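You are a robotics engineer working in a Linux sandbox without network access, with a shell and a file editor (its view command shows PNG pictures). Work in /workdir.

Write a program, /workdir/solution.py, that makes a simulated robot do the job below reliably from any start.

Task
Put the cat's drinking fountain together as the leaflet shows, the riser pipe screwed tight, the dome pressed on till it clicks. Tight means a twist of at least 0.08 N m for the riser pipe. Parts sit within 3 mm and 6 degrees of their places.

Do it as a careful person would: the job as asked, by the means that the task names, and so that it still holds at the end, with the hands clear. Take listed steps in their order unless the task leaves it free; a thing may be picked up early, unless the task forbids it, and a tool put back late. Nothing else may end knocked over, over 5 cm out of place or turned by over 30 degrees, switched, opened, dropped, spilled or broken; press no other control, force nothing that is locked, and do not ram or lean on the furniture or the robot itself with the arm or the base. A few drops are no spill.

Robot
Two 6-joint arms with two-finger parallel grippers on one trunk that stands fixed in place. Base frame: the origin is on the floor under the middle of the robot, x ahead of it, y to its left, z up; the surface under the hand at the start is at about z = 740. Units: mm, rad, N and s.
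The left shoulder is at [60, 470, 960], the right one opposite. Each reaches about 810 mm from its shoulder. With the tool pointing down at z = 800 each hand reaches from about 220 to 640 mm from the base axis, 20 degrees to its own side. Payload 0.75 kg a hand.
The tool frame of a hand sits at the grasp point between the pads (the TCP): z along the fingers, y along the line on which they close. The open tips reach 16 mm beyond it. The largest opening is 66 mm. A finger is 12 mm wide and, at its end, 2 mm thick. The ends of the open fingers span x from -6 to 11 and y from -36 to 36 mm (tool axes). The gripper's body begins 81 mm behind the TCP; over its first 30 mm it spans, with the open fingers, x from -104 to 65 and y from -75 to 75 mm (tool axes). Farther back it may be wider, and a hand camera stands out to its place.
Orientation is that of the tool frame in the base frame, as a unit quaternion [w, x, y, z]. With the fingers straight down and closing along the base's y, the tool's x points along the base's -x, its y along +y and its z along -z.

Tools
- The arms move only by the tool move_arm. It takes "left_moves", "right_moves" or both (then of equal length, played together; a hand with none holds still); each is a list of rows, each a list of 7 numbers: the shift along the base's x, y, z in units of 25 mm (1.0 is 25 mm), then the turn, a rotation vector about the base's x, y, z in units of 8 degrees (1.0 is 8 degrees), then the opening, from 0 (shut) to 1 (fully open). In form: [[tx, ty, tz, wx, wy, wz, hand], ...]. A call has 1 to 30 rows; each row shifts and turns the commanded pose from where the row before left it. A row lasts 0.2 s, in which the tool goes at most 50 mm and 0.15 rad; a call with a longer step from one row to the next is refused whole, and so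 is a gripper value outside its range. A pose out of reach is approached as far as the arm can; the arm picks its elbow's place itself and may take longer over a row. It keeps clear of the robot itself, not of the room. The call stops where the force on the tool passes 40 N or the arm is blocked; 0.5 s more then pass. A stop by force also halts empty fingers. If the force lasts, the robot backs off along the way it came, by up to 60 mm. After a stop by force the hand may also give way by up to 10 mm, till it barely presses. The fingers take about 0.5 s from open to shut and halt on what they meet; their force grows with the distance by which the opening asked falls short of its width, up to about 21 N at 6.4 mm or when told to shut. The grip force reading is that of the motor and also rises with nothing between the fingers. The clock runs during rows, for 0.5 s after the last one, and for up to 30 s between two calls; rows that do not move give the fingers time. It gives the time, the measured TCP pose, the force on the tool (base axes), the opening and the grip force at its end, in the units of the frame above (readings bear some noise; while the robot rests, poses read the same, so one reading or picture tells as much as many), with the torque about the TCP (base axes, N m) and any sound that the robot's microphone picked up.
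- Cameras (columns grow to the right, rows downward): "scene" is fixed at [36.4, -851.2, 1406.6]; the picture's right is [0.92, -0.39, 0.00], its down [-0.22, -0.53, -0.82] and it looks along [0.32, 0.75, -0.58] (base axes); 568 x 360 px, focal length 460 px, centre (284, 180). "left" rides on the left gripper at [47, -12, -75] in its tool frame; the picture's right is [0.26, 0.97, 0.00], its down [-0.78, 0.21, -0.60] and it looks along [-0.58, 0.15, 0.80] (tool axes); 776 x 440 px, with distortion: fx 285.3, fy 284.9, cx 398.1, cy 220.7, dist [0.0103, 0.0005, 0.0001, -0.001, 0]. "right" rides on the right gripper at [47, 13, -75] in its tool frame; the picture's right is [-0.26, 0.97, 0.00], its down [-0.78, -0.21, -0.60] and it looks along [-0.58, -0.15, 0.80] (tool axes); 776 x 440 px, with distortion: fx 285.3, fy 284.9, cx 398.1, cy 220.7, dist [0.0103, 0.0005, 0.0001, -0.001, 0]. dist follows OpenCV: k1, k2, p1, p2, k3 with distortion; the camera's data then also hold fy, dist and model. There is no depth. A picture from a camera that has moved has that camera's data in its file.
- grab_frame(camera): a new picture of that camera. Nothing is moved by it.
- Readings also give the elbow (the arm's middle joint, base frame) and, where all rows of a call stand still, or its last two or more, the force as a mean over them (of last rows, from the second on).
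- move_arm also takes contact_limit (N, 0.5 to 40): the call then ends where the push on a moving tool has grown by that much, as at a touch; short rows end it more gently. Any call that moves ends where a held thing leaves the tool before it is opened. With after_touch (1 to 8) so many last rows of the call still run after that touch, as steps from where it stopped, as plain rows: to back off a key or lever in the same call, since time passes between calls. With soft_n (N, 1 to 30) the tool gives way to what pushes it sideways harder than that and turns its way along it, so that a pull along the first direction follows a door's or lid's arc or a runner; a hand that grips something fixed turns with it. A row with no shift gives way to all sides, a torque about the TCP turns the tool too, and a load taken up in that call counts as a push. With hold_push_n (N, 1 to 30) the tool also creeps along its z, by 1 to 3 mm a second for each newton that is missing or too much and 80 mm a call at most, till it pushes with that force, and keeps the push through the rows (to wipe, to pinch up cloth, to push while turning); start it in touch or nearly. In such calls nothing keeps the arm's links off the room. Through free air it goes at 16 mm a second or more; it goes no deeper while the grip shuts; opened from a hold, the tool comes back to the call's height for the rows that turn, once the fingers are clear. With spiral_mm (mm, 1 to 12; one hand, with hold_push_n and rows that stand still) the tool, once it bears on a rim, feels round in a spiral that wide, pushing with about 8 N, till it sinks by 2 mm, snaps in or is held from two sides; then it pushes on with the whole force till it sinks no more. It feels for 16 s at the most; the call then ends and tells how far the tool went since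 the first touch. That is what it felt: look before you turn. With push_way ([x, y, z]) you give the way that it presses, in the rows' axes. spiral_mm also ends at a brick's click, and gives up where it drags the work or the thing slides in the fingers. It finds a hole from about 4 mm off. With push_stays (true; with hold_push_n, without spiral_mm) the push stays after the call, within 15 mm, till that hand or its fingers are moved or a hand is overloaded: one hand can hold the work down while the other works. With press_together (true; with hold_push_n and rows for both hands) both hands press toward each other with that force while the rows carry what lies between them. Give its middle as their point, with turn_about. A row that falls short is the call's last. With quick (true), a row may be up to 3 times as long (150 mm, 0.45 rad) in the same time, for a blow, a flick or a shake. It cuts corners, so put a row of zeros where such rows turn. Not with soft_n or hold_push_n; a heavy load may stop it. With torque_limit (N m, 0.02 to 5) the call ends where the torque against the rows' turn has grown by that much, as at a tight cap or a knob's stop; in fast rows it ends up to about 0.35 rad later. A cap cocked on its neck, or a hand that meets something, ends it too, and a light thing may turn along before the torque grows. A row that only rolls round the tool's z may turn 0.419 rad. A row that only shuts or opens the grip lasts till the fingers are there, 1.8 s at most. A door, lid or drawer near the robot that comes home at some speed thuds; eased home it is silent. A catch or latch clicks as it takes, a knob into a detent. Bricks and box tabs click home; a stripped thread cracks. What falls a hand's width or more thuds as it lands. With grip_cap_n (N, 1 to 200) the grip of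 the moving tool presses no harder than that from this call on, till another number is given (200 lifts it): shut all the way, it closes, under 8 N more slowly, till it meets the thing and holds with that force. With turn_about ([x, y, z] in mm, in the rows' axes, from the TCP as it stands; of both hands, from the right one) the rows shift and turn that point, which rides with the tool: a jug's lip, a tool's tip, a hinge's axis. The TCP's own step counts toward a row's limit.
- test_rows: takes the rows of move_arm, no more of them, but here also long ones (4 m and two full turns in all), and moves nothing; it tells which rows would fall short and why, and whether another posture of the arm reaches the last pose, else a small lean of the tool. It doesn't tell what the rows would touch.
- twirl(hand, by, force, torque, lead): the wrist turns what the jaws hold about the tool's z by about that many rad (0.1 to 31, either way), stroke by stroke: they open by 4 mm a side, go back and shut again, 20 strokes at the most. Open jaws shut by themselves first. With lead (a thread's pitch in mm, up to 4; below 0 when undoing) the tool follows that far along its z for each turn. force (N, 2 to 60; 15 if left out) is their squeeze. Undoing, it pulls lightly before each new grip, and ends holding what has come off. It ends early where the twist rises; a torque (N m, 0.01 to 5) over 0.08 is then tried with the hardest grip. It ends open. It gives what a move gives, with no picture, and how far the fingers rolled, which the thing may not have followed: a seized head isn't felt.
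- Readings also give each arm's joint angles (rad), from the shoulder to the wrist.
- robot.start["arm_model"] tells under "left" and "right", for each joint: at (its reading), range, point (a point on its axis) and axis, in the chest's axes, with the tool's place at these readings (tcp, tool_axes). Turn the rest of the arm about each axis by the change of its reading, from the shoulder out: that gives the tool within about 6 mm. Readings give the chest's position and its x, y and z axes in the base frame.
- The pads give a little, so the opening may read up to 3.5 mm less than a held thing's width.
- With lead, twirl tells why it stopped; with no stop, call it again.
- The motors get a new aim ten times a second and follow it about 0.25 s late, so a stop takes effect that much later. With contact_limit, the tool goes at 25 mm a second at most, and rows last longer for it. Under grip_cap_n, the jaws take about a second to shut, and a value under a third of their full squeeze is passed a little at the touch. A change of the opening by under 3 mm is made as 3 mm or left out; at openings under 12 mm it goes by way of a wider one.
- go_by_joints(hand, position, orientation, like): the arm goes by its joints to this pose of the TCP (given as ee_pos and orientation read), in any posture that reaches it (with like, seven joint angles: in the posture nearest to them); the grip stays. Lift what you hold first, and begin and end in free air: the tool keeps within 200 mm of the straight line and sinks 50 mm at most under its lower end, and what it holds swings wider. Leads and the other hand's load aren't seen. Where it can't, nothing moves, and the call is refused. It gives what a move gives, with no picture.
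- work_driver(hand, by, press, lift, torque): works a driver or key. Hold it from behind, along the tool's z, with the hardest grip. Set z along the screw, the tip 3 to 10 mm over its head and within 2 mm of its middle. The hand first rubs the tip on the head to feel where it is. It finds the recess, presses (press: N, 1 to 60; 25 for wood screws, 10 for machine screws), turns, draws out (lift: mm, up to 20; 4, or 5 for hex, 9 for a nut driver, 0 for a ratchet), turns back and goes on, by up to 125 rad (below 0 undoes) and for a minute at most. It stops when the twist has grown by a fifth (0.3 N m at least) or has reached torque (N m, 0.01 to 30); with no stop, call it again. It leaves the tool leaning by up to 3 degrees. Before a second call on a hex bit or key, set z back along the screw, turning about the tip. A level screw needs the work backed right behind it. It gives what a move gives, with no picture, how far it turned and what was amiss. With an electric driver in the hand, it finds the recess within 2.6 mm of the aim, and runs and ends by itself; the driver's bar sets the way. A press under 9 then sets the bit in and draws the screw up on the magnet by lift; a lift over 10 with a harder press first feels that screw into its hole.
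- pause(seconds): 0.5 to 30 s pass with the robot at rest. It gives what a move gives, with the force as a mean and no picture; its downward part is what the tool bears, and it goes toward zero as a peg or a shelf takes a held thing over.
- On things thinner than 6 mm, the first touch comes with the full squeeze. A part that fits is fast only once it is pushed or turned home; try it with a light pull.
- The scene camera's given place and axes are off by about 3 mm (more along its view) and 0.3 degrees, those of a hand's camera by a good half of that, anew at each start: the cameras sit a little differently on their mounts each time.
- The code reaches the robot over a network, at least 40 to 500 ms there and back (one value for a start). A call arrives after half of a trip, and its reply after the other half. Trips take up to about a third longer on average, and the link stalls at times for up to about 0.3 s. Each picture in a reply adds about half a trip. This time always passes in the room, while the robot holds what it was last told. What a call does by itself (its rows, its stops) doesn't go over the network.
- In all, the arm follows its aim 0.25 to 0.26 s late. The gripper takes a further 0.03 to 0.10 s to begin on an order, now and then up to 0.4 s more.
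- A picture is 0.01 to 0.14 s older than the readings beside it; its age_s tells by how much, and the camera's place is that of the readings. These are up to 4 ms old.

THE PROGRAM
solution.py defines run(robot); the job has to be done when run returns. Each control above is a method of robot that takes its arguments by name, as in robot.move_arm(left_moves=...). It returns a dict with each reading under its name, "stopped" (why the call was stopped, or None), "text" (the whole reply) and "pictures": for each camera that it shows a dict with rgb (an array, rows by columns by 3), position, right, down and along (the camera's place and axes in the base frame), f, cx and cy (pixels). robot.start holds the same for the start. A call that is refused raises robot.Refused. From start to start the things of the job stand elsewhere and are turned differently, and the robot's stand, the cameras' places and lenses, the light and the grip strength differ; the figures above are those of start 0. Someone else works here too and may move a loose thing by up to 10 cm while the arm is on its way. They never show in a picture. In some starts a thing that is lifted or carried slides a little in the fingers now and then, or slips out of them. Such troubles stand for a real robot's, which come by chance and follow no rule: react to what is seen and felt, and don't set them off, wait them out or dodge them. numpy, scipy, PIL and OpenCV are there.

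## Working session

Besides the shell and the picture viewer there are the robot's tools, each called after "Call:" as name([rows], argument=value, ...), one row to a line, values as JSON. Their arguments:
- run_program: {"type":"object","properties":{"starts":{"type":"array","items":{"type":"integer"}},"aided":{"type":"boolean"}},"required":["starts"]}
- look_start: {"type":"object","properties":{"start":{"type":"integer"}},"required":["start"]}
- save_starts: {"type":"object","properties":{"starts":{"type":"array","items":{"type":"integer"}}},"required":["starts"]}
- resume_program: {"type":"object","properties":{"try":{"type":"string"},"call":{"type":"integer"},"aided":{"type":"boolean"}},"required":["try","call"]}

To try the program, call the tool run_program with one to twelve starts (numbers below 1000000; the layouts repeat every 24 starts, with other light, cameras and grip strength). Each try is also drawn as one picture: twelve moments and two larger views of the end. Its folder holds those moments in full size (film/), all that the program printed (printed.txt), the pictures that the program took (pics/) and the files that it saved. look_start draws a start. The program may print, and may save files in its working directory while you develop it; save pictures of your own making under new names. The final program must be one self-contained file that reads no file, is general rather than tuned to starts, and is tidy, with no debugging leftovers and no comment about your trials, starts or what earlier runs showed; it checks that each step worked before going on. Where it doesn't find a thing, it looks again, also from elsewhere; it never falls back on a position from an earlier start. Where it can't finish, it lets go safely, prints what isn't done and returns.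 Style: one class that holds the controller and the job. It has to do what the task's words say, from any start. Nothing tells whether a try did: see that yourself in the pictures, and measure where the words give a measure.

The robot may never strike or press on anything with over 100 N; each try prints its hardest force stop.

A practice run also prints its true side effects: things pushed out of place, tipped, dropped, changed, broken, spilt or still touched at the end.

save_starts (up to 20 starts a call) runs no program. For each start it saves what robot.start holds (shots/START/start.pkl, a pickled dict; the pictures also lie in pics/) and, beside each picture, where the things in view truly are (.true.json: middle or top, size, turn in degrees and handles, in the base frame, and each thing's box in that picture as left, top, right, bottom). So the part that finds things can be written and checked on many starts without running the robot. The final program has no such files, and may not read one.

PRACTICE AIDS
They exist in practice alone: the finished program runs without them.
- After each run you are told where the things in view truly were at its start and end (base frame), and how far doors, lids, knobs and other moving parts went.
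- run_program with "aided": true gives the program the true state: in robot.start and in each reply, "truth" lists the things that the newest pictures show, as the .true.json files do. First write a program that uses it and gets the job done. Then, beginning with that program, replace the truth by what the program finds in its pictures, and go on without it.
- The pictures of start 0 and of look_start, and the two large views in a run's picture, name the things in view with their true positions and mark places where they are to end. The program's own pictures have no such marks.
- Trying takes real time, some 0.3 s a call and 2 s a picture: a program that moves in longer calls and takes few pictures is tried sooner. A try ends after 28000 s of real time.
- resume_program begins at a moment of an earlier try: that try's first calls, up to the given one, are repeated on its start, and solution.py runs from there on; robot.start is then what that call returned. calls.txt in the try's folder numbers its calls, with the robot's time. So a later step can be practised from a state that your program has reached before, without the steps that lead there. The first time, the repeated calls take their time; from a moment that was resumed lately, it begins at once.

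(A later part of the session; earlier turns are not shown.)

```bash
cd /workdir; cat src/a_geometry.py src/b_shapes.py
```

```text
"""Assembles the cat's drinking fountain with two soft arms and their hand cameras.

The arms' readings are off by millimetres and degrees, so the program keeps one Gaussian belief over
the arms' errors and the parts' poses and corrects it with every picture, by fitting outlines of the parts.
"""
from itertools import product, takewhile
from types import SimpleNamespace as Record

import cv2
import numpy as np
from scipy.spatial import ConvexHull
from scipy.spatial.transform import Rotation

HANDS = ('left', 'right')
SIDE = {'left': 1, 'right': -1}
TABLE = 740.
FULL_OPENING = 66.
TIP = 16.


# ---------------------------------------------------------------------------------------------- poses

def rot(vector):
    return Rotation.from_rotvec(vector).as_matrix()


def rotvec(matrix):
    return Rotation.from_matrix(matrix).as_rotvec()


def rot_y(a):
    return np.array([[np.cos(a), 0, np.sin(a)], [0, 1, 0], [-np.sin(a), 0, np.cos(a)]])


def rot_z(a):
    return np.array([[np.cos(a), -np.sin(a), 0], [np.sin(a), np.cos(a), 0], [0, 0, 1]])


def pose(position=(0, 0, 0), rotation=np.eye(3)):
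    T = np.eye(4)
    T[:3, :3], T[:3, 3] = rotation, position
    return T


def upright(x, y, z, yaw=0.):
    return pose((x, y, z), rot_z(yaw))


def pointing_down(position, yaw=0., lean=0.):
    """A tool pose whose camera looks along yaw; lean swings the fingers that way."""
    return pose(position, rot_z(yaw) @ rot_y(np.pi - lean))


def inverse(T):
    return pose(-T[:3, :3].T @ T[:3, 3], T[:3, :3].T)


def transform(T, points):
    return np.asarray(points, float) @ T[:3, :3].T + T[:3, 3]


def nudged(T, twist):
    """T shifted, and turned about its own origin."""
    return pose(T[:3, 3] + twist[:3], rot(twist[3:]) @ T[:3, :3])


def difference(A, B):
    """The twist that takes B to A."""
    return np.r_[A[:3, 3] - B[:3, 3], rotvec(A[:3, :3] @ B[:3, :3].T)]


def between(A, B, step):
    """Poses from A on to B, at most a step apart."""
    twist = difference(B, A)
    count = int(np.linalg.norm(twist * [1, 1, 1, 100, 100, 100]) / step) + 1
    return [nudged(A, twist * k / count) for k in range(1, count + 1)]


def raised(T, height):
    return pose((0, 0, height)) @ T


def yaw_of(T):
    return np.arctan2(T[1, 0], T[0, 0])


def tilt_of(T):
    return np.arccos(np.clip(T[2, 2], -1, 1))


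def carry_over(lever):
    """Maps a twist to the same motion told at a point that far away."""
    x, y, z = lever
    M = np.eye(6)
    M[:3, 3:] = [[0, z, -y], [-z, 0, x], [y, -x, 0]]
    return M


def in_axes(T):
    return np.kron(np.eye(2), T[:3, :3])


# ----------------------------------------------------------------------------------------------- arms

UPPER_ARM, FOREARM, HAND = np.array([59.55, 0, 300.]), 300., 199.8
JOINT_SIGNS = {'left': np.array([-1, 1, 1, -1, 1, -1.]), 'right': np.ones(6)}
JOINT_LOW = np.array([-2.9, -1.7, .62, -1.5, .3, -2.9])
JOINT_HIGH = np.array([2.9, 1.15, 2.7, 1.5, 2.1, 2.9])
SAG = np.array([0, 2.3, 1.8, 7, 7, 0]) / 1000               # rad per N m of weight
COMPLIANCE = np.array([9, 9.5, 10, 7, 25, 73]) / 1000       # rad per N m in the force readings
SLACK = np.array([4.5, 12, 9, 2.7, 2.4, 6.5]) / 1000        # lead of the command at which a joint slips
SCATTER = np.array([2.5, 3, 5, 3, 4, 4]) / 1000             # how far from its aim a joint comes to rest
BASE_FRONT, BASE_TOP = 180., 835.
HAND_CORNERS = np.array([(x, y * side, z) for side in (1, -1) for x, y, z in (
    (-6, 36, 16), (11, 36, 16), (-30, 52, -25), (24, 52, -25), (-35, 59, -45), (28, 59, -45), (65, 35, -60))])
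USUAL_LOAD = np.array([0, 7.5, 3.8, 0, 0, 0])


def shoulder(hand):
    return np.array([60., 470. * SIDE[hand], 960.])


def chain(hand, q):
    """The tool's pose, the joints' axes and a point on each axis."""
    R1 = rot_z(q[0])
    R2 = R1 @ rot_y(q[1])
    R3 = R2 @ rot_y(q[2])
    R4 = R3 @ rot_z(q[3])
    R5 = R4 @ rot_y(q[4])
    elbow = shoulder(hand) + R2 @ UPPER_ARM
    wrist = elbow + R3[:, 2] * FOREARM
    axes = np.array([R1[:, 2], R1[:, 1], R2[:, 1], R3[:, 2], R4[:, 1], R5[:, 2]])
    points = np.array([shoulder(hand), shoulder(hand), elbow, wrist, wrist, wrist])
    return pose(wrist + R5[:, 2] * HAND, R5 @ rot_z(q[5])), axes, points


def forward(hand, q):
    return chain(hand, q)[0]


def jacobian(hand, q):
    T, axes, points = chain(hand, q)
    return np.vstack([np.cross(axes, T[:3, 3] - points).T, axes.T])


def solve_joints(hand, T):
    """Joint angles with the elbow up; out of reach, the arm is stretched toward the pose."""
    d = T[:3, 3] - T[:3, 2] * HAND - shoulder(hand)
    upper, crook = np.linalg.norm(UPPER_ARM), np.arctan2(UPPER_ARM[0], UPPER_ARM[2])
    bend = np.arccos(np.clip((d @ d - upper ** 2 - FOREARM ** 2) / (2 * upper * FOREARM), -1, 1))
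    waist = np.arctan2(d[1], d[0])
    pitch = np.arctan2(np.hypot(*d[:2]), d[2]) - np.arctan2(FOREARM * np.sin(bend), upper + FOREARM * np.cos(bend))
    M = (rot_z(waist) @ rot_y(pitch + bend)).T @ T[:3, :3]
    return np.array([waist, pitch - crook, bend + crook,
                     np.arctan2(M[1, 2], M[0, 2]), tilt_of(M), np.arctan2(M[2, 1], -M[2, 0])])


def within_reach(hand, T, reach=580.):
    """The pose, drawn level toward the shoulder as far as need be."""
    d = T[:3, 3] - T[:3, 2] * HAND - shoulder(hand)
    share = min(1, np.sqrt(reach ** 2 - d[2] ** 2) / np.hypot(*d[:2]))
    return pose((*(share - 1) * d[:2], 0)) @ T


def weight_torque(hand, q):
    """What the arm's own weight puts on each joint, in N m."""
    T, axes, points = chain(hand, q)
    masses = ((.8, .3 * points[0] + .7 * points[2], 2), (.85, .45 * points[2] + .55 * points[3], 4),
              (.9, transform(T, (-10, 0, 85 - HAND)), 6))
    torque = np.zeros(6)
    for mass, centre, carriers in masses:
        lever = centre - points
        torque += .0098 * mass * (lever[:, 0] * axes[:, 1] - lever[:, 1] * axes[:, 0]) * (np.arange(6) < carriers)
    return torque


# ---------------------------------------------------------------------------------------------- parts

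def ring(radius, z, count=40):
    a = np.arange(count) * 2 * np.pi / count
    return np.c_[radius * np.cos(a), radius * np.sin(a), np.full(count, z)]


def frame(length, width, z, radius=0., x=0., y=0.):
    """A level rectangle with rounded corners."""
    corners = []
    for k, (sx, sy) in enumerate(((1, 1), (-1, 1), (-1, -1), (1, -1))):
        for a in (k + np.linspace(0, 1, 5 if radius else 1)) * np.pi / 2:
            corners.append((x + sx * (length / 2 - radius) + radius * np.cos(a),
                            y + sy * (width / 2 - radius) + radius * np.sin(a), z))
    return np.array(corners)


def block(length, width, low, high, radius=0., x=0., y=0.):
    return np.vstack([frame(length, width, z, radius, x, y) for z in (low, high)])


def soft_block(length, width, height, radius):
    """A block with all its edges rounded."""
    return np.vstack([block(length - 2 * inset, width - 2 * inset, rise, height - rise, radius - inset + .01)
                      for inset, rise in radius * np.array([(0, 1), (.3, .3), (1, 0)])])


def turned(*profile, count=40):
    return np.vstack([ring(radius, z, count) for radius, z in profile])


def rod(radius, low, high, count=40):
    return turned((radius, low), (radius, high), count=count)


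def curve(points, channel, contrast, role='edge', trust=1.):
    """A closed edge, the 'hull' of the points, or their hull where it is the 'skyline' of the whole part.

    The contrast is the least step in the channel from outside to inside."""
    return Record(points=points, channel=channel, sign=np.sign(contrast), contrast=abs(contrast), role=role, trust=trust)


def make_shape(curves, solids, mark=None, dots=(), bore=None, is_round=False):
    """A mark is the blob that gives a part away: channel, sign, height, radius and how far off its middle may be."""
    corners = np.vstack(solids)
    return Record(curves=curves, mark=mark, dots=np.reshape(dots, (-1, 3)), bore=bore, is_round=is_round,
                  solids=[np.unique(ConvexHull(s).equations.round(3), axis=0) for s in solids],
                  low=corners.min(0), high=corners.max(0), radius=np.hypot(*corners.T[:2]).max())


def make_shapes():
    """The parts as they lie, with z = 0 at the foot."""
    both = (1, -1)
    pump, stud = soft_block(44, 36, 32.4, 2.7), turned((4.8, 32), (4.8, 40), (4.3, 41))
    foam, carbon = soft_block(16, 34, 30, 2.2), soft_block(45, 90, 15, 2.2)
    spigot = turned((5.7, 80), (5.7, 94.3), (5, 95))
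    dome = turned((19.8, 0), *[(.3 + 19.5 * np.cos(a), 12.4 + 9.6 * np.sin(a)) for a in np.linspace(0, np.pi / 2, 7)])
    return {
        'basin': make_shape(
            [curve(np.vstack([block(200, 150, 6, 62, 12.5), frame(188, 138, 0, 6.5)]), 'blue', 3, 'hull', .15),
             curve(frame(45.1, 37.1, 16), 'red', -8), curve(frame(93, 43, 16), 'red', 8),
             *[curve(frame(17.1, 35.1, 16, x=34.55 * s), 'red', -8) for s in both]],
            [block(2.5, 140, 0, 62, x=98.7 * s) for s in both] + [block(190, 2.5, 0, 62, y=73.7 * s) for s in both]
            + [block(8, 110, 0, 40, x=94 * s) for s in both], mark=('blue', 1, 30, 60, 90)),
        'pump': make_shape([curve(pump, 'light', -2.5, 'skyline'), curve(stud, 'light', 12, 'hull')],
                           [pump, rod(4.8, 32, 41, 16)], mark=('light', 1, 37, 5, 8)),
        'foam': make_shape([curve(foam, 'yellow', 5, 'hull')], [foam], mark=('yellow', 1, 17, 14, 14)),
        'pipe': make_shape(
            [curve(rod(8, 0, 83.8), 'orange', 5, 'skyline'), curve(spigot, 'orange', 6, 'skyline'),
             curve(ring(2.7, 95), 'red', -9)],
            [rod(8, 0, 83.8, 20), rod(5.7, 80, 95, 20)], mark=('orange', 1, 55, 10, 30), is_round=True),
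        'deck': make_shape(
            [curve(frame(189, 139, 4.6, 8), 'red', 12), curve(ring(8.5, 17), 'light', -12), curve(ring(14.9, 17), 'light', 4),
             *[curve(frame(46.4, 91.2, 8.8, x=55 * s), 'light', -3) for s in both]],
            [block(189, 139, 0, 4.6, 8), rod(14.9, 0, 17, 20)], mark=('white', 1, 5, 55, 60), bore=(8.5, 0, 17),
            dots=[(55 * s + 9.68 * (i - 1.5), 10.34 * (j - 3.5), 4.6) for s in both for i in range(4) for j in range(8)]),
        'filter': make_shape(
            [curve(carbon, 'green', 3.5, 'hull'), *[curve(frame(34.4, 37.1, 15, y=21.2 * s), 'green', -5) for s in both]],
            [carbon], mark=('green', 1, 10, 28, 35)),
        'dish': make_shape(
            [curve(frame(198.6, 149.1, 17.4, 2.3), 'light', 6), curve(ring(8.35, 26), 'light', -10),
             curve(ring(14.7, 26), 'light', 2.5)],
            [block(198.6, 149.1, 0, 9.2), rod(14.7, 0, 26, 20), *[block(2, 149, 0, 17.4, x=98.3 * s) for s in both],
             *[block(198, 2, 0, 17.4, y=73.5 * s) for s in both]], mark=('light', -1, 26, 8, 8), bore=(8.35, 0, 26),
            dots=[(78 * s, 15 * (j - 3), 9.2) for s in both for j in range(7)]),
        'spacer': make_shape(
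            [curve(rod(13.4, 0, 22), 'light', 3, 'hull'), curve(ring(8.4, 22), 'light', -11)],
            [rod(13.4, 0, 22, 20)], mark=('light', -1, 22, 7, 8), bore=(8.4, 0, 22), is_round=True),
        'saucer': make_shape(
            [curve(rod(41.8, 7.9, 9), 'teal', 6, 'hull'), curve(ring(8.4, 18), 'teal', -5), curve(ring(13.4, 18), 'light', 3.5)],
            [rod(41.8, 2, 5, 20), rod(13.4, 0, 18, 20)], mark=('teal', 1, 9, 36, 25), bore=(8.4, 0, 18), is_round=True),
        'dome': make_shape([curve(dome, 'teal', 4, 'hull'), curve(ring(2.1, 22), 'light', -6)],
                           [turned((19.8, 0), (19.8, 12.4), (14, 19.2), (4, 22), count=16)],
                           mark=('teal', 1, 13, 18, 14), is_round=True),
        'socket': make_shape([], [rod(13, 0, 15, 12)], is_round=True),
        'tray': make_shape([curve(frame(300, 260, 11, 12), 'light', -4, trust=.01)], [block(300, 260, 0, 4)]),
    }


def make_finger(side):
    """A finger in the tool's axes, with the origin on its pad."""
    blade = np.array([(8.8, 0, 16.3), (-1.2, 0, 16.3), (8.8, 1.6, 16.3), (-1.2, 1.6, 16.3), (-24.6, 5.9, -54), (-24.6, 26, -54),
                      (20.5, 4.4, -39.6), (20.5, 24, -39.6), (-24, 7, -64), (18, 8, -64), (-24, 26, -64), (18, 26, -64)])
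    root = np.array([(x, y, z) for y in (6, 27) for x, z in
                     ((20, -37), (26, -41), (28.5, -48), (26, -55), (19, -59), (10, -80), (-22, -80), (0, -40))])
    blade, root = blade * [1, side, 1], root * [1, side, 1]
    return make_shape([curve(blade, 'light', -8, 'skyline')], [blade, root])


def finger_skin(opening):
    """Points all over both fingers, in the tool's axes."""
    points = []
    for depth in np.arange(0, 96, 4.):
        low, high = max(-1.2 - depth / 3, -25), 28.5 if depth > 52 else 8.8 + .21 * depth
        points += [(x, side * (opening / 2 + y), TIP - depth) for x in np.linspace(low, high, 7)
                   for y in np.linspace(0, min(1.6 + .4 * depth, 26), 3) for side in (1, -1)]
    return np.array(points)


def distance_to(shape, T, points):
    """About how near the points come to a shape."""
    points = transform(inverse(T), points)
    return min((points @ planes[:, :3].T + planes[:, 3]).max(1).min() for planes in shape.solids)


BASIN_RIM = np.vstack([(1 - s) * frame(200, 150, 3, 12) + s * np.roll(frame(200, 150, 3, 12), 1, 0) for s in np.arange(10) / 10])
SHAPES = make_shapes()
FINGERS = {side: make_finger(side) for side in (1, -1)}
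```

```bash
cd /workdir; cat src/c_vision.py src/k_class.py
```

```text
# ------------------------------------------------------------------------------------------- pictures

CHANNELS = {'light': (.34, .33, .33), 'red': (1, 0, 0), 'blue': (-1, 0, .6), 'yellow': (.5, .5, -1), 'green': (-.5, 1, -.5),
            'orange': (1, -.5, -.5), 'teal': (-1, .5, .5), 'white': (1.5, 0, -.8)}


def make_view(picture):
    axes = Rotation.from_matrix(np.array([picture['right'], picture['down'], picture['along']]).T).as_matrix()
    return Record(pose=pose(picture['position'], axes), rgb=np.asarray(picture['rgb'], np.float32), layers={},
                  focal=np.array([picture['f'], picture.get('fy', picture['f'])]),
                  centre=np.array([picture['cx'], picture['cy']]) - .5, distortion=picture.get('dist', np.zeros(5)))


def layer(view, channel, blur=.7):
    if (channel, blur) not in view.layers:
        view.layers[channel, blur] = cv2.GaussianBlur(view.rgb @ np.float32(CHANNELS[channel]), (0, 0), blur)
    return view.layers[channel, blur]


def slope(view, channel, blur):
    """The channel's gradient, levelled off so that strong edges count alike."""
    if (channel, -blur) not in view.layers:
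        g = np.dstack(np.gradient(layer(view, channel, blur))[::-1]) * np.float32(blur)
        view.layers[channel, -blur] = view.free[..., None] * g / np.sqrt((g ** 2).sum(2, keepdims=True) + 40)
    return view.layers[channel, -blur]


def project(view, X):
    """Pixels of points given in the camera's axes."""
    x, y = (np.clip(X[..., k] / np.maximum(X[..., 2], 1), -4, 4) for k in (0, 1))
    k1, k2, p1, p2, k3 = view.distortion
    r = x * x + y * y
    swell = 1 + r * (k1 + r * (k2 + r * k3))
    return np.stack([x * swell + 2 * p1 * x * y + p2 * (r + 2 * x * x),
                     y * swell + 2 * p2 * x * y + p1 * (r + 2 * y * y)], -1) * view.focal + view.centre


def sample(image, pixels, border=cv2.BORDER_REPLICATE):
    values = cv2.remap(image, pixels.reshape(len(pixels), -1, 2).astype(np.float32), None, cv2.INTER_LINEAR, borderMode=border)
    return values.reshape(pixels.shape[:-1] + image.shape[2:])


def hidden(shape, points, eye, margin, beyond=False):
    """Whether the shape, grown by margin, lies on the way from the eye to each point (all in its own axes)."""
    rays = points - eye
    covered = np.zeros(len(points), bool)
    nearest = np.clip(-(rays @ eye) / (rays ** 2).sum(1), 0, 9 if beyond else 1)
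    close = np.linalg.norm(eye + nearest[:, None] * rays, axis=1) < np.hypot(shape.radius, max(shape.high[2], -shape.low[2])) + 9
    for planes in shape.solids if close.any() else ():
        rate = rays[close] @ planes[:, :3].T + 1e-9
        t = (margin - planes[:, :3] @ eye - planes[:, 3]) / rate
        covered[close] |= np.where(rate < 0, t, 0).max(1) < np.where(rate > 0, t, 9).min(1).clip(None, 9 if beyond else 1)
    if shape.bore and not beyond:
        radius, low, high = shape.bore
        through = np.ones(len(points), bool)
        for z in (high, np.maximum(points[:, 2], low)):
            crossing = eye + rays * ((z - eye[2]) / (rays[:, 2] - 1e-9))[:, None]
            through &= np.hypot(*crossing.T[:2]) < radius - margin
        covered &= ~through
    return covered


def in_sight(view, T, points, screens):
    """Which points of a thing at T lie in the picture and behind none of the screens (shape, pose, margin)."""
    X = transform(inverse(view.pose) @ T, points)
    pixels = project(view, X)
    seen = (X[:, 2] > 25) & (pixels > 4).all(1) & (pixels < np.array(view.rgb.shape[1::-1]) - 5).all(1)
    for shape, place, margin in screens:
        if seen.any():
            back = inverse(place)
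            seen[seen] = ~hidden(shape, transform(back @ T, points[seen]), transform(back, view.pose[:3, 3]), margin)
    return seen


def outline(view, shape, T, spacing):
    """Points along the curves that the shape doesn't hide itself, with inward normals in the picture."""
    C = inverse(view.pose) @ T
    eye = inverse(C)[:3, 3]
    pieces = []
    for index, line in enumerate(shape.curves):
        corners = line.points
        if line.role != 'edge':
            ahead = corners.mean(0) - eye
            across = np.cross(ahead, (.6, .8, 0))
            basis = np.array([across, np.cross(ahead, across), ahead])
            X = (corners - eye) @ (basis.T / np.linalg.norm(basis, axis=1))
            if X[:, 2].min() < 1:
                continue
            corners = corners[cv2.convexHull(np.float32(X[:, :2] / X[:, 2:]), returnPoints=False, clockwise=True)[:, 0]]
        sides = np.roll(corners, -1, 0) - corners
        rays = corners + sides / 2 - eye
        lengths = np.linalg.norm(np.cross(sides, rays), axis=1) / (rays ** 2).sum(1) * view.focal[0] + 1e-9
        ends = np.cumsum(lengths)
        count = int(np.clip(ends[-1] / spacing, 10, 250))
        along = (np.arange(count) + .5) * ends[-1] / count
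        k = np.searchsorted(ends, along)
        points = corners[k] + sides[k] * (1 - (ends[k] - along) / lengths[k])[:, None]
        keep = ~hidden(shape, points, eye, -.6, beyond=line.role == 'skyline')
        pieces.append(np.c_[points, sides[k] / np.linalg.norm(sides[k], axis=1)[:, None], np.full(count, index)][keep])
    table = np.vstack(pieces + [np.zeros((0, 7))])
    points = table[:, :3]
    tangents = project(view, transform(C, points + .05 * table[:, 3:6])) - project(view, transform(C, points))
    normals = tangents[:, ::-1] * [1, -1] / (np.linalg.norm(tangents, axis=1)[:, None] + 1e-12)
    return points, normals, table[:, 6].astype(int)


def find_edges(view, shape, T, screens, reach):
    """For each outline point in sight: the point, its normal, the likeliest edge pixel nearby, its clarity and trust."""
    points, normals, curves = outline(view, shape, T, 4.)
    seen = in_sight(view, T, points, screens)
    points, normals, curves = points[seen], normals[seen], curves[seen]
    pixels = project(view, transform(inverse(view.pose) @ T, points))
    strength = np.zeros(len(points))
    offsets = np.arange(-reach - 1.5, reach + 1.6, .5)
    for index in np.unique(curves):
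        own, line = curves == index, shape.curves[index]
        n = normals[own, None, None]
        strips = pixels[own, None, None] + offsets[:, None, None] * n + np.arange(-1, 2)[:, None] * n[..., ::-1] * [1, -1]
        profile = sample(layer(view, line.channel), strips).mean(2)
        step = line.sign * (profile[:, 4:] - profile[:, :-4]) / 2
        before, peak, after = step[:, :-2], step[:, 1:-1], step[:, 2:]
        merit = np.where((peak >= before) & (peak > after), peak, 0) * np.exp(-(offsets[3:-3] / reach) ** 2)
        best = np.arange(len(merit)), merit.argmax(1)
        between = (before - after)[best] / np.minimum((before - 2 * peak + after)[best], -1e-6)
        pixels[own] += (offsets[3:-3][best[1]] + .25 * between.clip(-1, 1))[:, None] * normals[own]
        strength[own] = peak[best] * (merit[best] > 0) / line.contrast
    return points, normals, pixels, np.clip(strength - .6, 0, 1), np.array([line.trust for line in shape.curves])[curves]


def find_dots(view, shape, T, screens):
    """The like for the small dark holes; each counts once along each of the picture's axes."""
    wider = [(other, place, margin + 3) for other, place, margin in screens] + [(shape, T, -.3)]
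    points = shape.dots[in_sight(view, T, shape.dots, wider)]
    if not len(points):
        return points, np.zeros((0, 2)), np.zeros((0, 2)), np.zeros(0), np.zeros(0)
    C = inverse(view.pose) @ T
    patch = np.array([(x, y, 0) for x in range(-6, 7) for y in range(-6, 7) if x * x + y * y <= 36]) * .75
    centres = points.copy()
    for _ in range(3):
        grey = sample(layer(view, 'light'), project(view, transform(C, centres[:, None] + patch)))
        light, dark = np.percentile(grey, 60, axis=1), grey.min(1)
        mass = np.maximum((.6 * light + .4 * dark)[:, None] - grey, 0) + 1e-9
        mass /= mass.sum(1, keepdims=True)
        centres += mass @ patch
    weights = np.clip((light - dark - 10) / 25, 0, 1) * (mass @ (patch ** 2).sum(1) < 5.3)
    return (np.repeat(points, 2, 0), np.tile(np.eye(2), (len(points), 1)),
            np.repeat(project(view, transform(C, centres)), 2, 0), np.repeat(weights, 2), np.full(2 * len(points), 3.))


def align(view, shape, T, span, swing):
    """The best match of the outline within span mm and swing rad of T, sought in the level plane, coarse to fine."""
    pixel = np.linalg.norm(T[:3, 3] - view.pose[:3, 3]) / view.focal[0]
    swing = 0 if shape.is_round else swing
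    step = max(span / 9, 1.5 * pixel)
    while True:
        blur = round(max(1.2, .6 * step / pixel), 1)
        grid = np.arange(-np.ceil(span / step), np.ceil(span / step) + 1) * step
        shifts = np.array([(x, y, 0) for x in grid for y in grid])
        turn = 1.6 * step / shape.radius
        best = -np.inf, T
        for angle in np.linspace(-swing, swing, 2 * int(np.ceil(swing / turn)) + 1):
            trial = nudged(T, [0, 0, 0, 0, 0, angle])
            points, normals, curves = outline(view, shape, trial, max(5., 2 * blur))
            X = transform(inverse(view.pose) @ trial, points)[:, None] + shifts @ view.pose[:3, :3]
            score = np.zeros(len(shifts))
            for index in np.unique(curves):
                own, line = curves == index, shape.curves[index]
                slopes = sample(slope(view, line.channel, blur), project(view, X[own]), cv2.BORDER_CONSTANT)
                score += line.sign * np.einsum('psk,pk->s', slopes, normals[own])
            score /= np.sqrt(len(points) + 1)
            if score.max() > best[0]:
                best = score.max(), pose(shifts[score.argmax()]) @ trial
        T = best[1]
        if step < 2 * pixel:
            return T
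        span, swing, step = 1.2 * step, min(swing, 1.2 * turn), max(step / 3, 1.5 * pixel)


def pixel_rates(view, points, normals, origin):
    """How far world points move along their normals in the picture, per twist about origin."""
    X = transform(inverse(view.pose), points)
    scaled = normals * view.focal / X[:, 2:]
    rate = np.c_[scaled, -(scaled * X[:, :2]).sum(1) / X[:, 2]] @ view.pose[:3, :3].T
    return np.c_[rate, np.cross(points - origin, rate)]


def fit(view, shapes, expected, starts, covariance, screens, reaches=(7, 5, 3.5, 2.5, 2)):
    """Fits the camera and the shapes to the picture, given the covariance of their twists from where they are expected.

    Gives the poses, the picture's information (matrix and vector), and for each shape how many points
    were in sight and the share of them that met an edge."""
    camera = view.pose
    expected, poses = [camera] + expected, [camera] + starts
    twists = np.concatenate([difference(a, b) for a, b in zip(poses, expected)])
    for reach in reaches:
        carried = poses[0] @ inverse(camera)
        matches = []
        for k, shape in enumerate(shapes, 1):
            cover = [(other, carried @ place, margin) for other, place, margin in screens]
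            cover += [(other, poses[j], 1.) for j, other in enumerate(shapes, 1) if j != k]
            found = [find_edges(view, shape, poses[k], cover, reach)]
            if reach < 4:
                found.append(find_dots(view, shape, poses[k], cover))
            matches.append([np.concatenate(column) for column in zip(*found)])
        for cutoff in (1.5 * reach, reach, max(.7 * reach, 1.5)):
            matrix, vector, scores = np.zeros_like(covariance), np.zeros(len(covariance)), []
            for k, (points, normals, pixels, weights, trust) in enumerate(matches, 1):
                points = transform(poses[k], points)
                miss = ((pixels - project(view, transform(inverse(view.pose), points))) * normals).sum(1)
                trust = trust * weights * np.maximum(1 - (miss / cutoff) ** 2, 0) ** 2 / (.5 * reach) ** 2
                J = np.zeros((len(points), len(covariance)))
                J[:, :6] = -pixel_rates(view, points, normals, poses[0][:3, 3])
                J[:, 6 * k:6 * k + 6] = pixel_rates(view, points, normals, poses[k][:3, 3])
                matrix += J.T @ (J * trust[:, None])
                vector += J.T @ (trust * (miss + J @ twists))
                scores.append(Record(count=len(points), share=((np.abs(miss) < 1.2) & (weights > .2)).sum() / max(len(points), 1)))
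            twists = covariance @ np.linalg.solve(np.eye(len(covariance)) + matrix @ covariance, vector)
            poses = [nudged(T, twist) for T, twist in zip(expected, twists.reshape(-1, 6))]
            view.pose = poses[0]
    view.pose = camera
    surprise = twists @ np.linalg.solve(covariance, twists)
    return Record(poses=poses[1:], camera=poses[0], matrix=matrix, vector=vector, scores=scores, surprise=surprise)


def blobs(view, shape, screens, count):
    """Places on the table where the shape's mark shows, the plainest first."""
    channel, sign, height, radius, _ = shape.mark
    step = max(2., radius / 6)
    grid = np.stack(np.meshgrid(np.arange(150, 740, step), np.arange(-700, 700, step), [TABLE + 2 + height]), -1)[:, :, 0]
    pixels = project(view, transform(inverse(view.pose), grid))
    valid = sample(view.free, pixels, cv2.BORDER_CONSTANT)
    values = sign * sample(layer(view, channel), pixels) * valid
    (inner, seen), (outer, around) = [[cv2.GaussianBlur(image, (0, 0), share * radius / step) for image in (values, valid)]
                                      for share in (.55, 1.4)]
    contrast = (inner / (seen + .01) - outer / (around + .01)) * np.minimum(seen, .7) / .7
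    peaks = (contrast == cv2.dilate(contrast, np.ones((7, 7)))) & (contrast > 4)
    places = grid[peaks][np.argsort(-contrast[peaks])]
    for other, T, margin in screens:
        places = places[~hidden(other, transform(inverse(T), places), transform(inverse(T), view.pose[:3, 3]), margin, True)]
    return places[:count, :2]


# -------------------------------------------------------------------------------------------- the job

ORDER = ('pump', 'foam 1', 'foam 2', 'pipe', 'deck', 'filter 1', 'filter 2', 'dish', 'spacer', 'saucer', 'dome')
PARTS = ('basin', 'deck', 'dish', 'saucer', 'filter 1', 'filter 2', 'pipe', 'dome', 'foam 1', 'foam 2', 'pump', 'spacer')
TRAYS = {'tray 1': 'deck', 'tray 2': 'dish'}
FOUND_AFTER = {'tray 1': ['deck'], 'tray 2': ['dish'], 'spacer': ['deck', 'dish', 'saucer'], 'dome': ['saucer']}
THINGS = PARTS + tuple(TRAYS) + ('socket',)
JOINTS, FLEX, MOUNT, DRIFT = slice(0, 6), slice(6, 12), slice(12, 18), slice(18, 24)
ARM_SPREAD = np.r_[.02, .02, .02, .05, .03, .035, 0, .0015, .0025, .01, .01, 0, 1.5, 1.5, 1.8, .003, .003, .003,
                   .5, .5, .5, .0015, .0015, .0015]
PICTURE_SPREAD = np.r_[.1, .1, .15, .0007, .0007, .0007]
OUTLINE_SPREAD = np.r_[.12, .12, .25, .003, .003, .001]
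SAFE_HEIGHT = 925.
PAD = np.array([3.8, 0, 10.])


def task(on, seats, gates, width, hold, force, yaws=(0, np.pi), leans=(0, .1, .2, .3, .4, .5), pad=PAD):
    """How a part goes in: its seats on another part, the heights above them at which it may catch, and how it is held."""
    return Record(on=on, seats=seats, gates=gates, width=width, hold=hold, force=force, yaws=yaws, leans=leans, pad=pad)


ROUND = np.arange(24) * np.pi / 12
TASKS = {
    'pump': task('basin', [(0, 0, 6)], [10], 36, (0, 0, 22), 200),
    'foam': task('basin', [(34.55, 0, 6), (-34.55, 0, 6)], [10], 34, (0, 0, 21), 4),
    'pipe': task('pump', [(0, 0, 32.4)], [9], 16, (0, 0, 72), 200, ROUND, (0,), np.array([0, 0, 10.])),
    'deck': task('basin', [(0, 0, 40)], [91, 80, 22], 30, (0, 0, 13), 200, ROUND),
    'filter': task('deck', [(55, 0, 4.6), (-55, 0, 4.6)], [4.2], 45, (-20, 0, 10), 12, (np.pi / 2, -np.pi / 2), (.26, .35, .45)),
    'dish': task('basin', [(0, 0, 57)], [74, 63, 5], 29.4, (0, 0, 19), 200, ROUND),
    'spacer': task('dish', [(0, 0, 26)], [48, 37], 26.8, (0, 0, 13), 15, ROUND),
    'saucer': task('spacer', [(0, 0, 22)], [26, 15], 26.8, (0, 0, 14), 15, ROUND),
    'dome': task('pipe', [(0, 0, 87)], [8], 39.6, (0, 0, 9), 200, ROUND),
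}


class Fountain:
    def __init__(self, robot):
        self.robot = robot
        self.arms = {
            hand: Record(name=hand, slot=24 * k, error=np.zeros(24), q=None, read_bias=np.zeros(6), opening=FULL_OPENING,
                         calibrated=False,
                         lead=np.c_[np.zeros(6), SLACK], lead_cov=np.array([np.diag([0, (.2 * s) ** 2]) for s in SLACK]))
            for k, hand in enumerate(HANDS)}
        self.things = {name: Record(name=name, slot=48 + 6 * k, shape=SHAPES[name.split()[0]], task=TASKS.get(name.split()[0]),
                                    parent=None, offset=None, seat=None)
                       for k, name in enumerate(THINGS)}
        self.covariance = np.diag(np.r_[ARM_SPREAD, ARM_SPREAD, np.zeros(6 * len(THINGS))] ** 2)
        self.done = []
        self.take_readings(robot.start)
        for hand, arm in self.arms.items():
            arm.mount = inverse(forward(hand, arm.q)) @ make_view(robot.start['pictures'][hand]).pose
            self.find_aim(hand)

    # ------------------------------------------------------------------------------------------ belief

    def joint_error(self, hand, q):
        error = self.arms[hand].error
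        return error[JOINTS] + error[FLEX] * (weight_torque(hand, q) - USUAL_LOAD)

    def tool(self, hand):
        """Where the tool truly is."""
        arm = self.arms[hand]
        return nudged(forward(hand, arm.q + self.joint_error(hand, arm.q)), arm.error[DRIFT])

    def joints_for(self, hand, T):
        """The joint readings at which the tool truly is at T."""
        q = solve_joints(hand, nudged(T, -self.arms[hand].error[DRIFT]))
        return q - self.joint_error(hand, q - self.arms[hand].error[JOINTS])

    def note_joints(self, hand, q):
        """Takes new joint angles; what was learnt of the error at the old ones fades with the way gone."""
        arm = self.arms[hand]
        if arm.q is not None:
            kept = np.exp(-np.linalg.norm((q - arm.q) * [1, 1, .6, .6, .4, .3]) / .5)
            own = arm.slot + np.arange(24)[DRIFT]
            arm.error[DRIFT] *= kept
            self.covariance[own] *= kept
            self.covariance[:, own] *= kept
            self.covariance[own, own] += (1 - kept ** 2) * ARM_SPREAD[DRIFT] ** 2
        arm.q = q

    def where(self, name):
        if name is None or name in HANDS:
            return self.tool(name) if name else np.eye(4)
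        return self.where(self.things[name].parent) @ self.things[name].offset

    def sensitivity(self, name, point):
        """The twist, at a point, of a tool or thing per change of the belief."""
        rates = np.zeros((6, len(self.covariance)))
        if name in HANDS:
            arm = self.arms[name]
            J = jacobian(name, arm.q + self.joint_error(name, arm.q))
            rates[:, arm.slot:arm.slot + 24] = np.c_[J, J * (weight_torque(name, arm.q) - USUAL_LOAD), np.zeros((6, 6)), np.eye(6)]
        elif name:
            thing = self.things[name]
            rates = self.sensitivity(thing.parent, self.where(name)[:3, 3])
            rates[:, thing.slot:thing.slot + 6] = in_axes(self.where(thing.parent))
        return carry_over(point - self.where(name)[:3, 3]) @ rates

    def attach(self, name, parent, T, spread):
        """Believes afresh that a thing is at T, and that it goes along with parent: a hand, a thing or None."""
        thing = self.things[name]
        own = thing.slot + np.arange(6)
        axes = in_axes(self.where(parent))
        thing.parent, thing.offset = parent, inverse(self.where(parent)) @ T
        self.covariance[own] = self.covariance[:, own] = 0
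        self.covariance[np.ix_(own, own)] = axes.T @ np.diag(np.square(spread)) @ axes

    def loosen(self, name, spread):
        """Allows for a thing's having moved."""
        own = self.things[name].slot + np.arange(6)
        axes = in_axes(self.where(self.things[name].parent))
        self.covariance[np.ix_(own, own)] += axes.T @ np.diag(np.square(spread)) @ axes

    def forget(self, name):
        self.things[name].parent = self.things[name].offset = None

    def known(self, name):
        thing = self.things[name]
        return thing.offset is not None and (thing.parent not in self.things or self.known(thing.parent))

    def fingers(self, hand):
        return [(FINGERS[side], self.tool(hand) @ pose((0, side * self.arms[hand].gap / 2, 0))) for side in (1, -1)]

    # ------------------------------------------------------------------------------------------ seeing

    def take_view(self, hand, picture=None):
        arm = self.arms[hand]
        view = make_view(picture or self.robot.grab_frame(camera=hand)['pictures'][hand])
        q = solve_joints(hand, view.pose @ inverse(arm.mount))
        arm.read_bias += .5 * (q - arm.read - arm.read_bias)
        self.note_joints(hand, q)
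        view.hand, view.pose = hand, self.camera(hand)
        rows, columns = view.rgb.shape[:2]
        pixels = np.stack(np.meshgrid(np.arange(2, columns, 4), np.arange(2, rows, 4)), -1).reshape(-1, 2)
        far = np.c_[(pixels - view.centre) / view.focal, np.ones(len(pixels))] * 200
        free = in_sight(view, view.pose, far, [(shape, T, 3.) for shape, T in self.fingers(hand)])
        view.free = cv2.resize(np.float32(free).reshape(-1, len(range(2, columns, 4))), (columns, rows))
        return view

    def camera(self, hand):
        arm = self.arms[hand]
        return self.tool(hand) @ nudged(arm.mount, arm.error[MOUNT])

    def camera_sensitivity(self, hand):
        rates = self.sensitivity(hand, self.camera(hand)[:3, 3])
        rates[:, self.arms[hand].slot + np.arange(24)[MOUNT]] = in_axes(self.tool(hand))
        return rates

    def screens(self, but=()):
        """All that may hide something, with the margins to keep from it."""
        return ([(shape, T, 2.5) for hand in HANDS for shape, T in self.fingers(hand)]
                + [(thing.shape, self.where(name), 1.) for name, thing in self.things.items()
                   if self.known(name) and name not in but and name not in TRAYS])

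    def match(self, view, shapes, poses, rates, screens, starts=None, **options):
        """Fits shapes whose poses depend on the belief by these rates; changes nothing."""
        view.pose = self.camera(view.hand)
        rates = np.vstack([self.camera_sensitivity(view.hand)] + rates)
        covariance = rates @ self.covariance @ rates.T + np.diag(np.r_[PICTURE_SPREAD, np.tile(OUTLINE_SPREAD, len(shapes))] ** 2)
        if starts is None:
            starts = []
            for k, (shape, T) in enumerate(zip(shapes, poses), 1):
                relative = np.zeros((6, len(covariance)))
                relative[:, :6], relative[:, 6 * k:6 * k + 6] = -carry_over(T[:3, 3] - view.pose[:3, 3]), np.eye(6)
                spread = np.sqrt(np.diag(relative @ covariance @ relative.T))
                pixel = np.linalg.norm(T[:3, 3] - view.pose[:3, 3]) / view.focal[0]
                span = 3 * spread[:3].max()
                starts.append(align(view, shape, T, span, min(3 * spread[5], np.pi / 2)) if span > 7 * pixel else T)
        result = fit(view, shapes, poses, starts, covariance, screens, **options)
        result.rates, result.covariance = rates, covariance
        return result

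    def match_things(self, view, names, starts=None):
        poses = [self.where(name) for name in names]
        return self.match(view, [self.things[name].shape for name in names], poses,
                          [self.sensitivity(name, T[:3, 3]) for name, T in zip(names, poses)], self.screens(names), starts)

    def absorb(self, view, result):
        """Corrects the belief by a match."""
        link = self.covariance @ result.rates.T
        gain = link @ np.linalg.inv(np.eye(len(result.matrix)) + result.matrix @ result.covariance)
        change = gain @ result.vector
        self.covariance -= gain @ result.matrix @ link.T
        self.covariance = (self.covariance + self.covariance.T) / 2
        for arm in self.arms.values():
            arm.error += change[arm.slot:arm.slot + 24]
        for thing in self.things.values():
            if thing.offset is not None:
                thing.offset = nudged(thing.offset, change[thing.slot:thing.slot + 6])
        view.pose = self.camera(view.hand)

    def shown(self, view, name):
        """How many points of a thing's outline the picture should show, and what share of all they are."""
        T = self.where(name)
        points = outline(view, self.things[name].shape, T, 4.)[0]
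        count = in_sight(view, T, points, self.screens([name])).sum()
        return count, count / max(len(points), 1)

    def calibrate_camera(self, view):
        """Tells from the open fingers how the camera sits on its hand."""
        shapes, poses = map(list, zip(*self.fingers(view.hand)))
        rates = [self.sensitivity(view.hand, T[:3, 3]) for T in poses]
        result = self.match(view, shapes, poses, rates, [], poses, reaches=(16, 10, 6, 3.5, 2))
        if min(score.share for score in result.scores) > .75 and result.surprise < 40:
            self.absorb(view, result)
            return True
        return False

    def faces(self, view, name):
        """Whether a thing is seen from near and steep enough to go by."""
        ray = view.pose[:3, 3] - self.where(name)[:3, 3]
        return np.linalg.norm(ray) < min(520, 2.2 * ray[2])

    def observe(self, view, names=PARTS, wanted=()):
        """Corrects the belief by those of the things that the picture shows as expected; tells which these are."""
        names = [name for name in names if self.known(name) and self.shown(view, name)[0] >= 16
                 and (name in wanted or self.faces(view, name))]
        while names:
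            result = self.match_things(view, names)
            shares = [score.share * (score.count >= 12) - (.5 if name in wanted or name == 'basin' else .7)
                      for name, score in zip(names, result.scores)]
            if min(shares) >= 0:
                self.absorb(view, result)
                break
            del names[int(np.argmin(shares))]
        return names

    def ground(self, name, x, y):
        """The height of what a loose thing stands on, and the doubt about it."""
        if name == 'basin' or name in TRAYS:
            return TABLE, .1
        if name in TRAYS.values():
            return TABLE + 4, .3
        trays = [distance_to(SHAPES['tray'], self.where(tray), [(x, y, TABLE + 2)]) for tray in TRAYS if self.known(tray)]
        if min(trays, default=1) < 0:
            return TABLE + 4, .3
        return (TABLE, .3) if len(trays) == 2 else (TABLE + 2, 2)

    def detect(self, view, name):
        """Seeks a thing that stands anywhere in the picture."""
        shape = self.things[name].shape
        self.forget(name)
        if not all(map(self.known, FOUND_AFTER.get(name, ()))):
            return False
        if name in TRAYS:
            places, span = [self.where(TRAYS[name])[:2, 3]], 100
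        else:
            places, span = blobs(view, shape, self.screens(), 3), shape.mark[4]
        best = None
        for x, y in places:
            T = align(view, shape, upright(x, y, self.ground(name, x, y)[0]), span, np.pi / 2)
            T[2, 3], doubt = self.ground(name, *T[:2, 3])
            spread = [30, 30, doubt, .002, .002, .3]
            self.attach(name, None, T, spread)
            result = self.match_things(view, [name], [T])
            score, visible = result.scores[0], self.shown(view, name)[1]
            enough = visible > .4 and score.share > .8 if name in TRAYS else visible > .6 and score.share > .7
            if enough and score.count >= 16 and result.surprise < 30 and not (best and best[0] > score.share):
                best = score.share, T, spread, result
        self.forget(name)
        if best:
            self.attach(name, None, *best[1:3])
            self.absorb(view, best[3])
        return bool(best)

    def sight(self, hand, *names):
        """Takes a picture and tells whether it shows these things, allowing for their having shifted a little."""
        view = self.take_view(hand)
        seen = self.observe(view, wanted=names)
        for name in names:
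            for size in (3, 10):
                if name not in seen and self.known(name):
                    tipping = .01 * size * (self.things[name].parent is not None)
                    self.loosen(name, [size, size, 50 * tipping, tipping, tipping, .02 * size])
                    seen += self.observe(view, [name], names)
        return all(name in seen for name in names)
```

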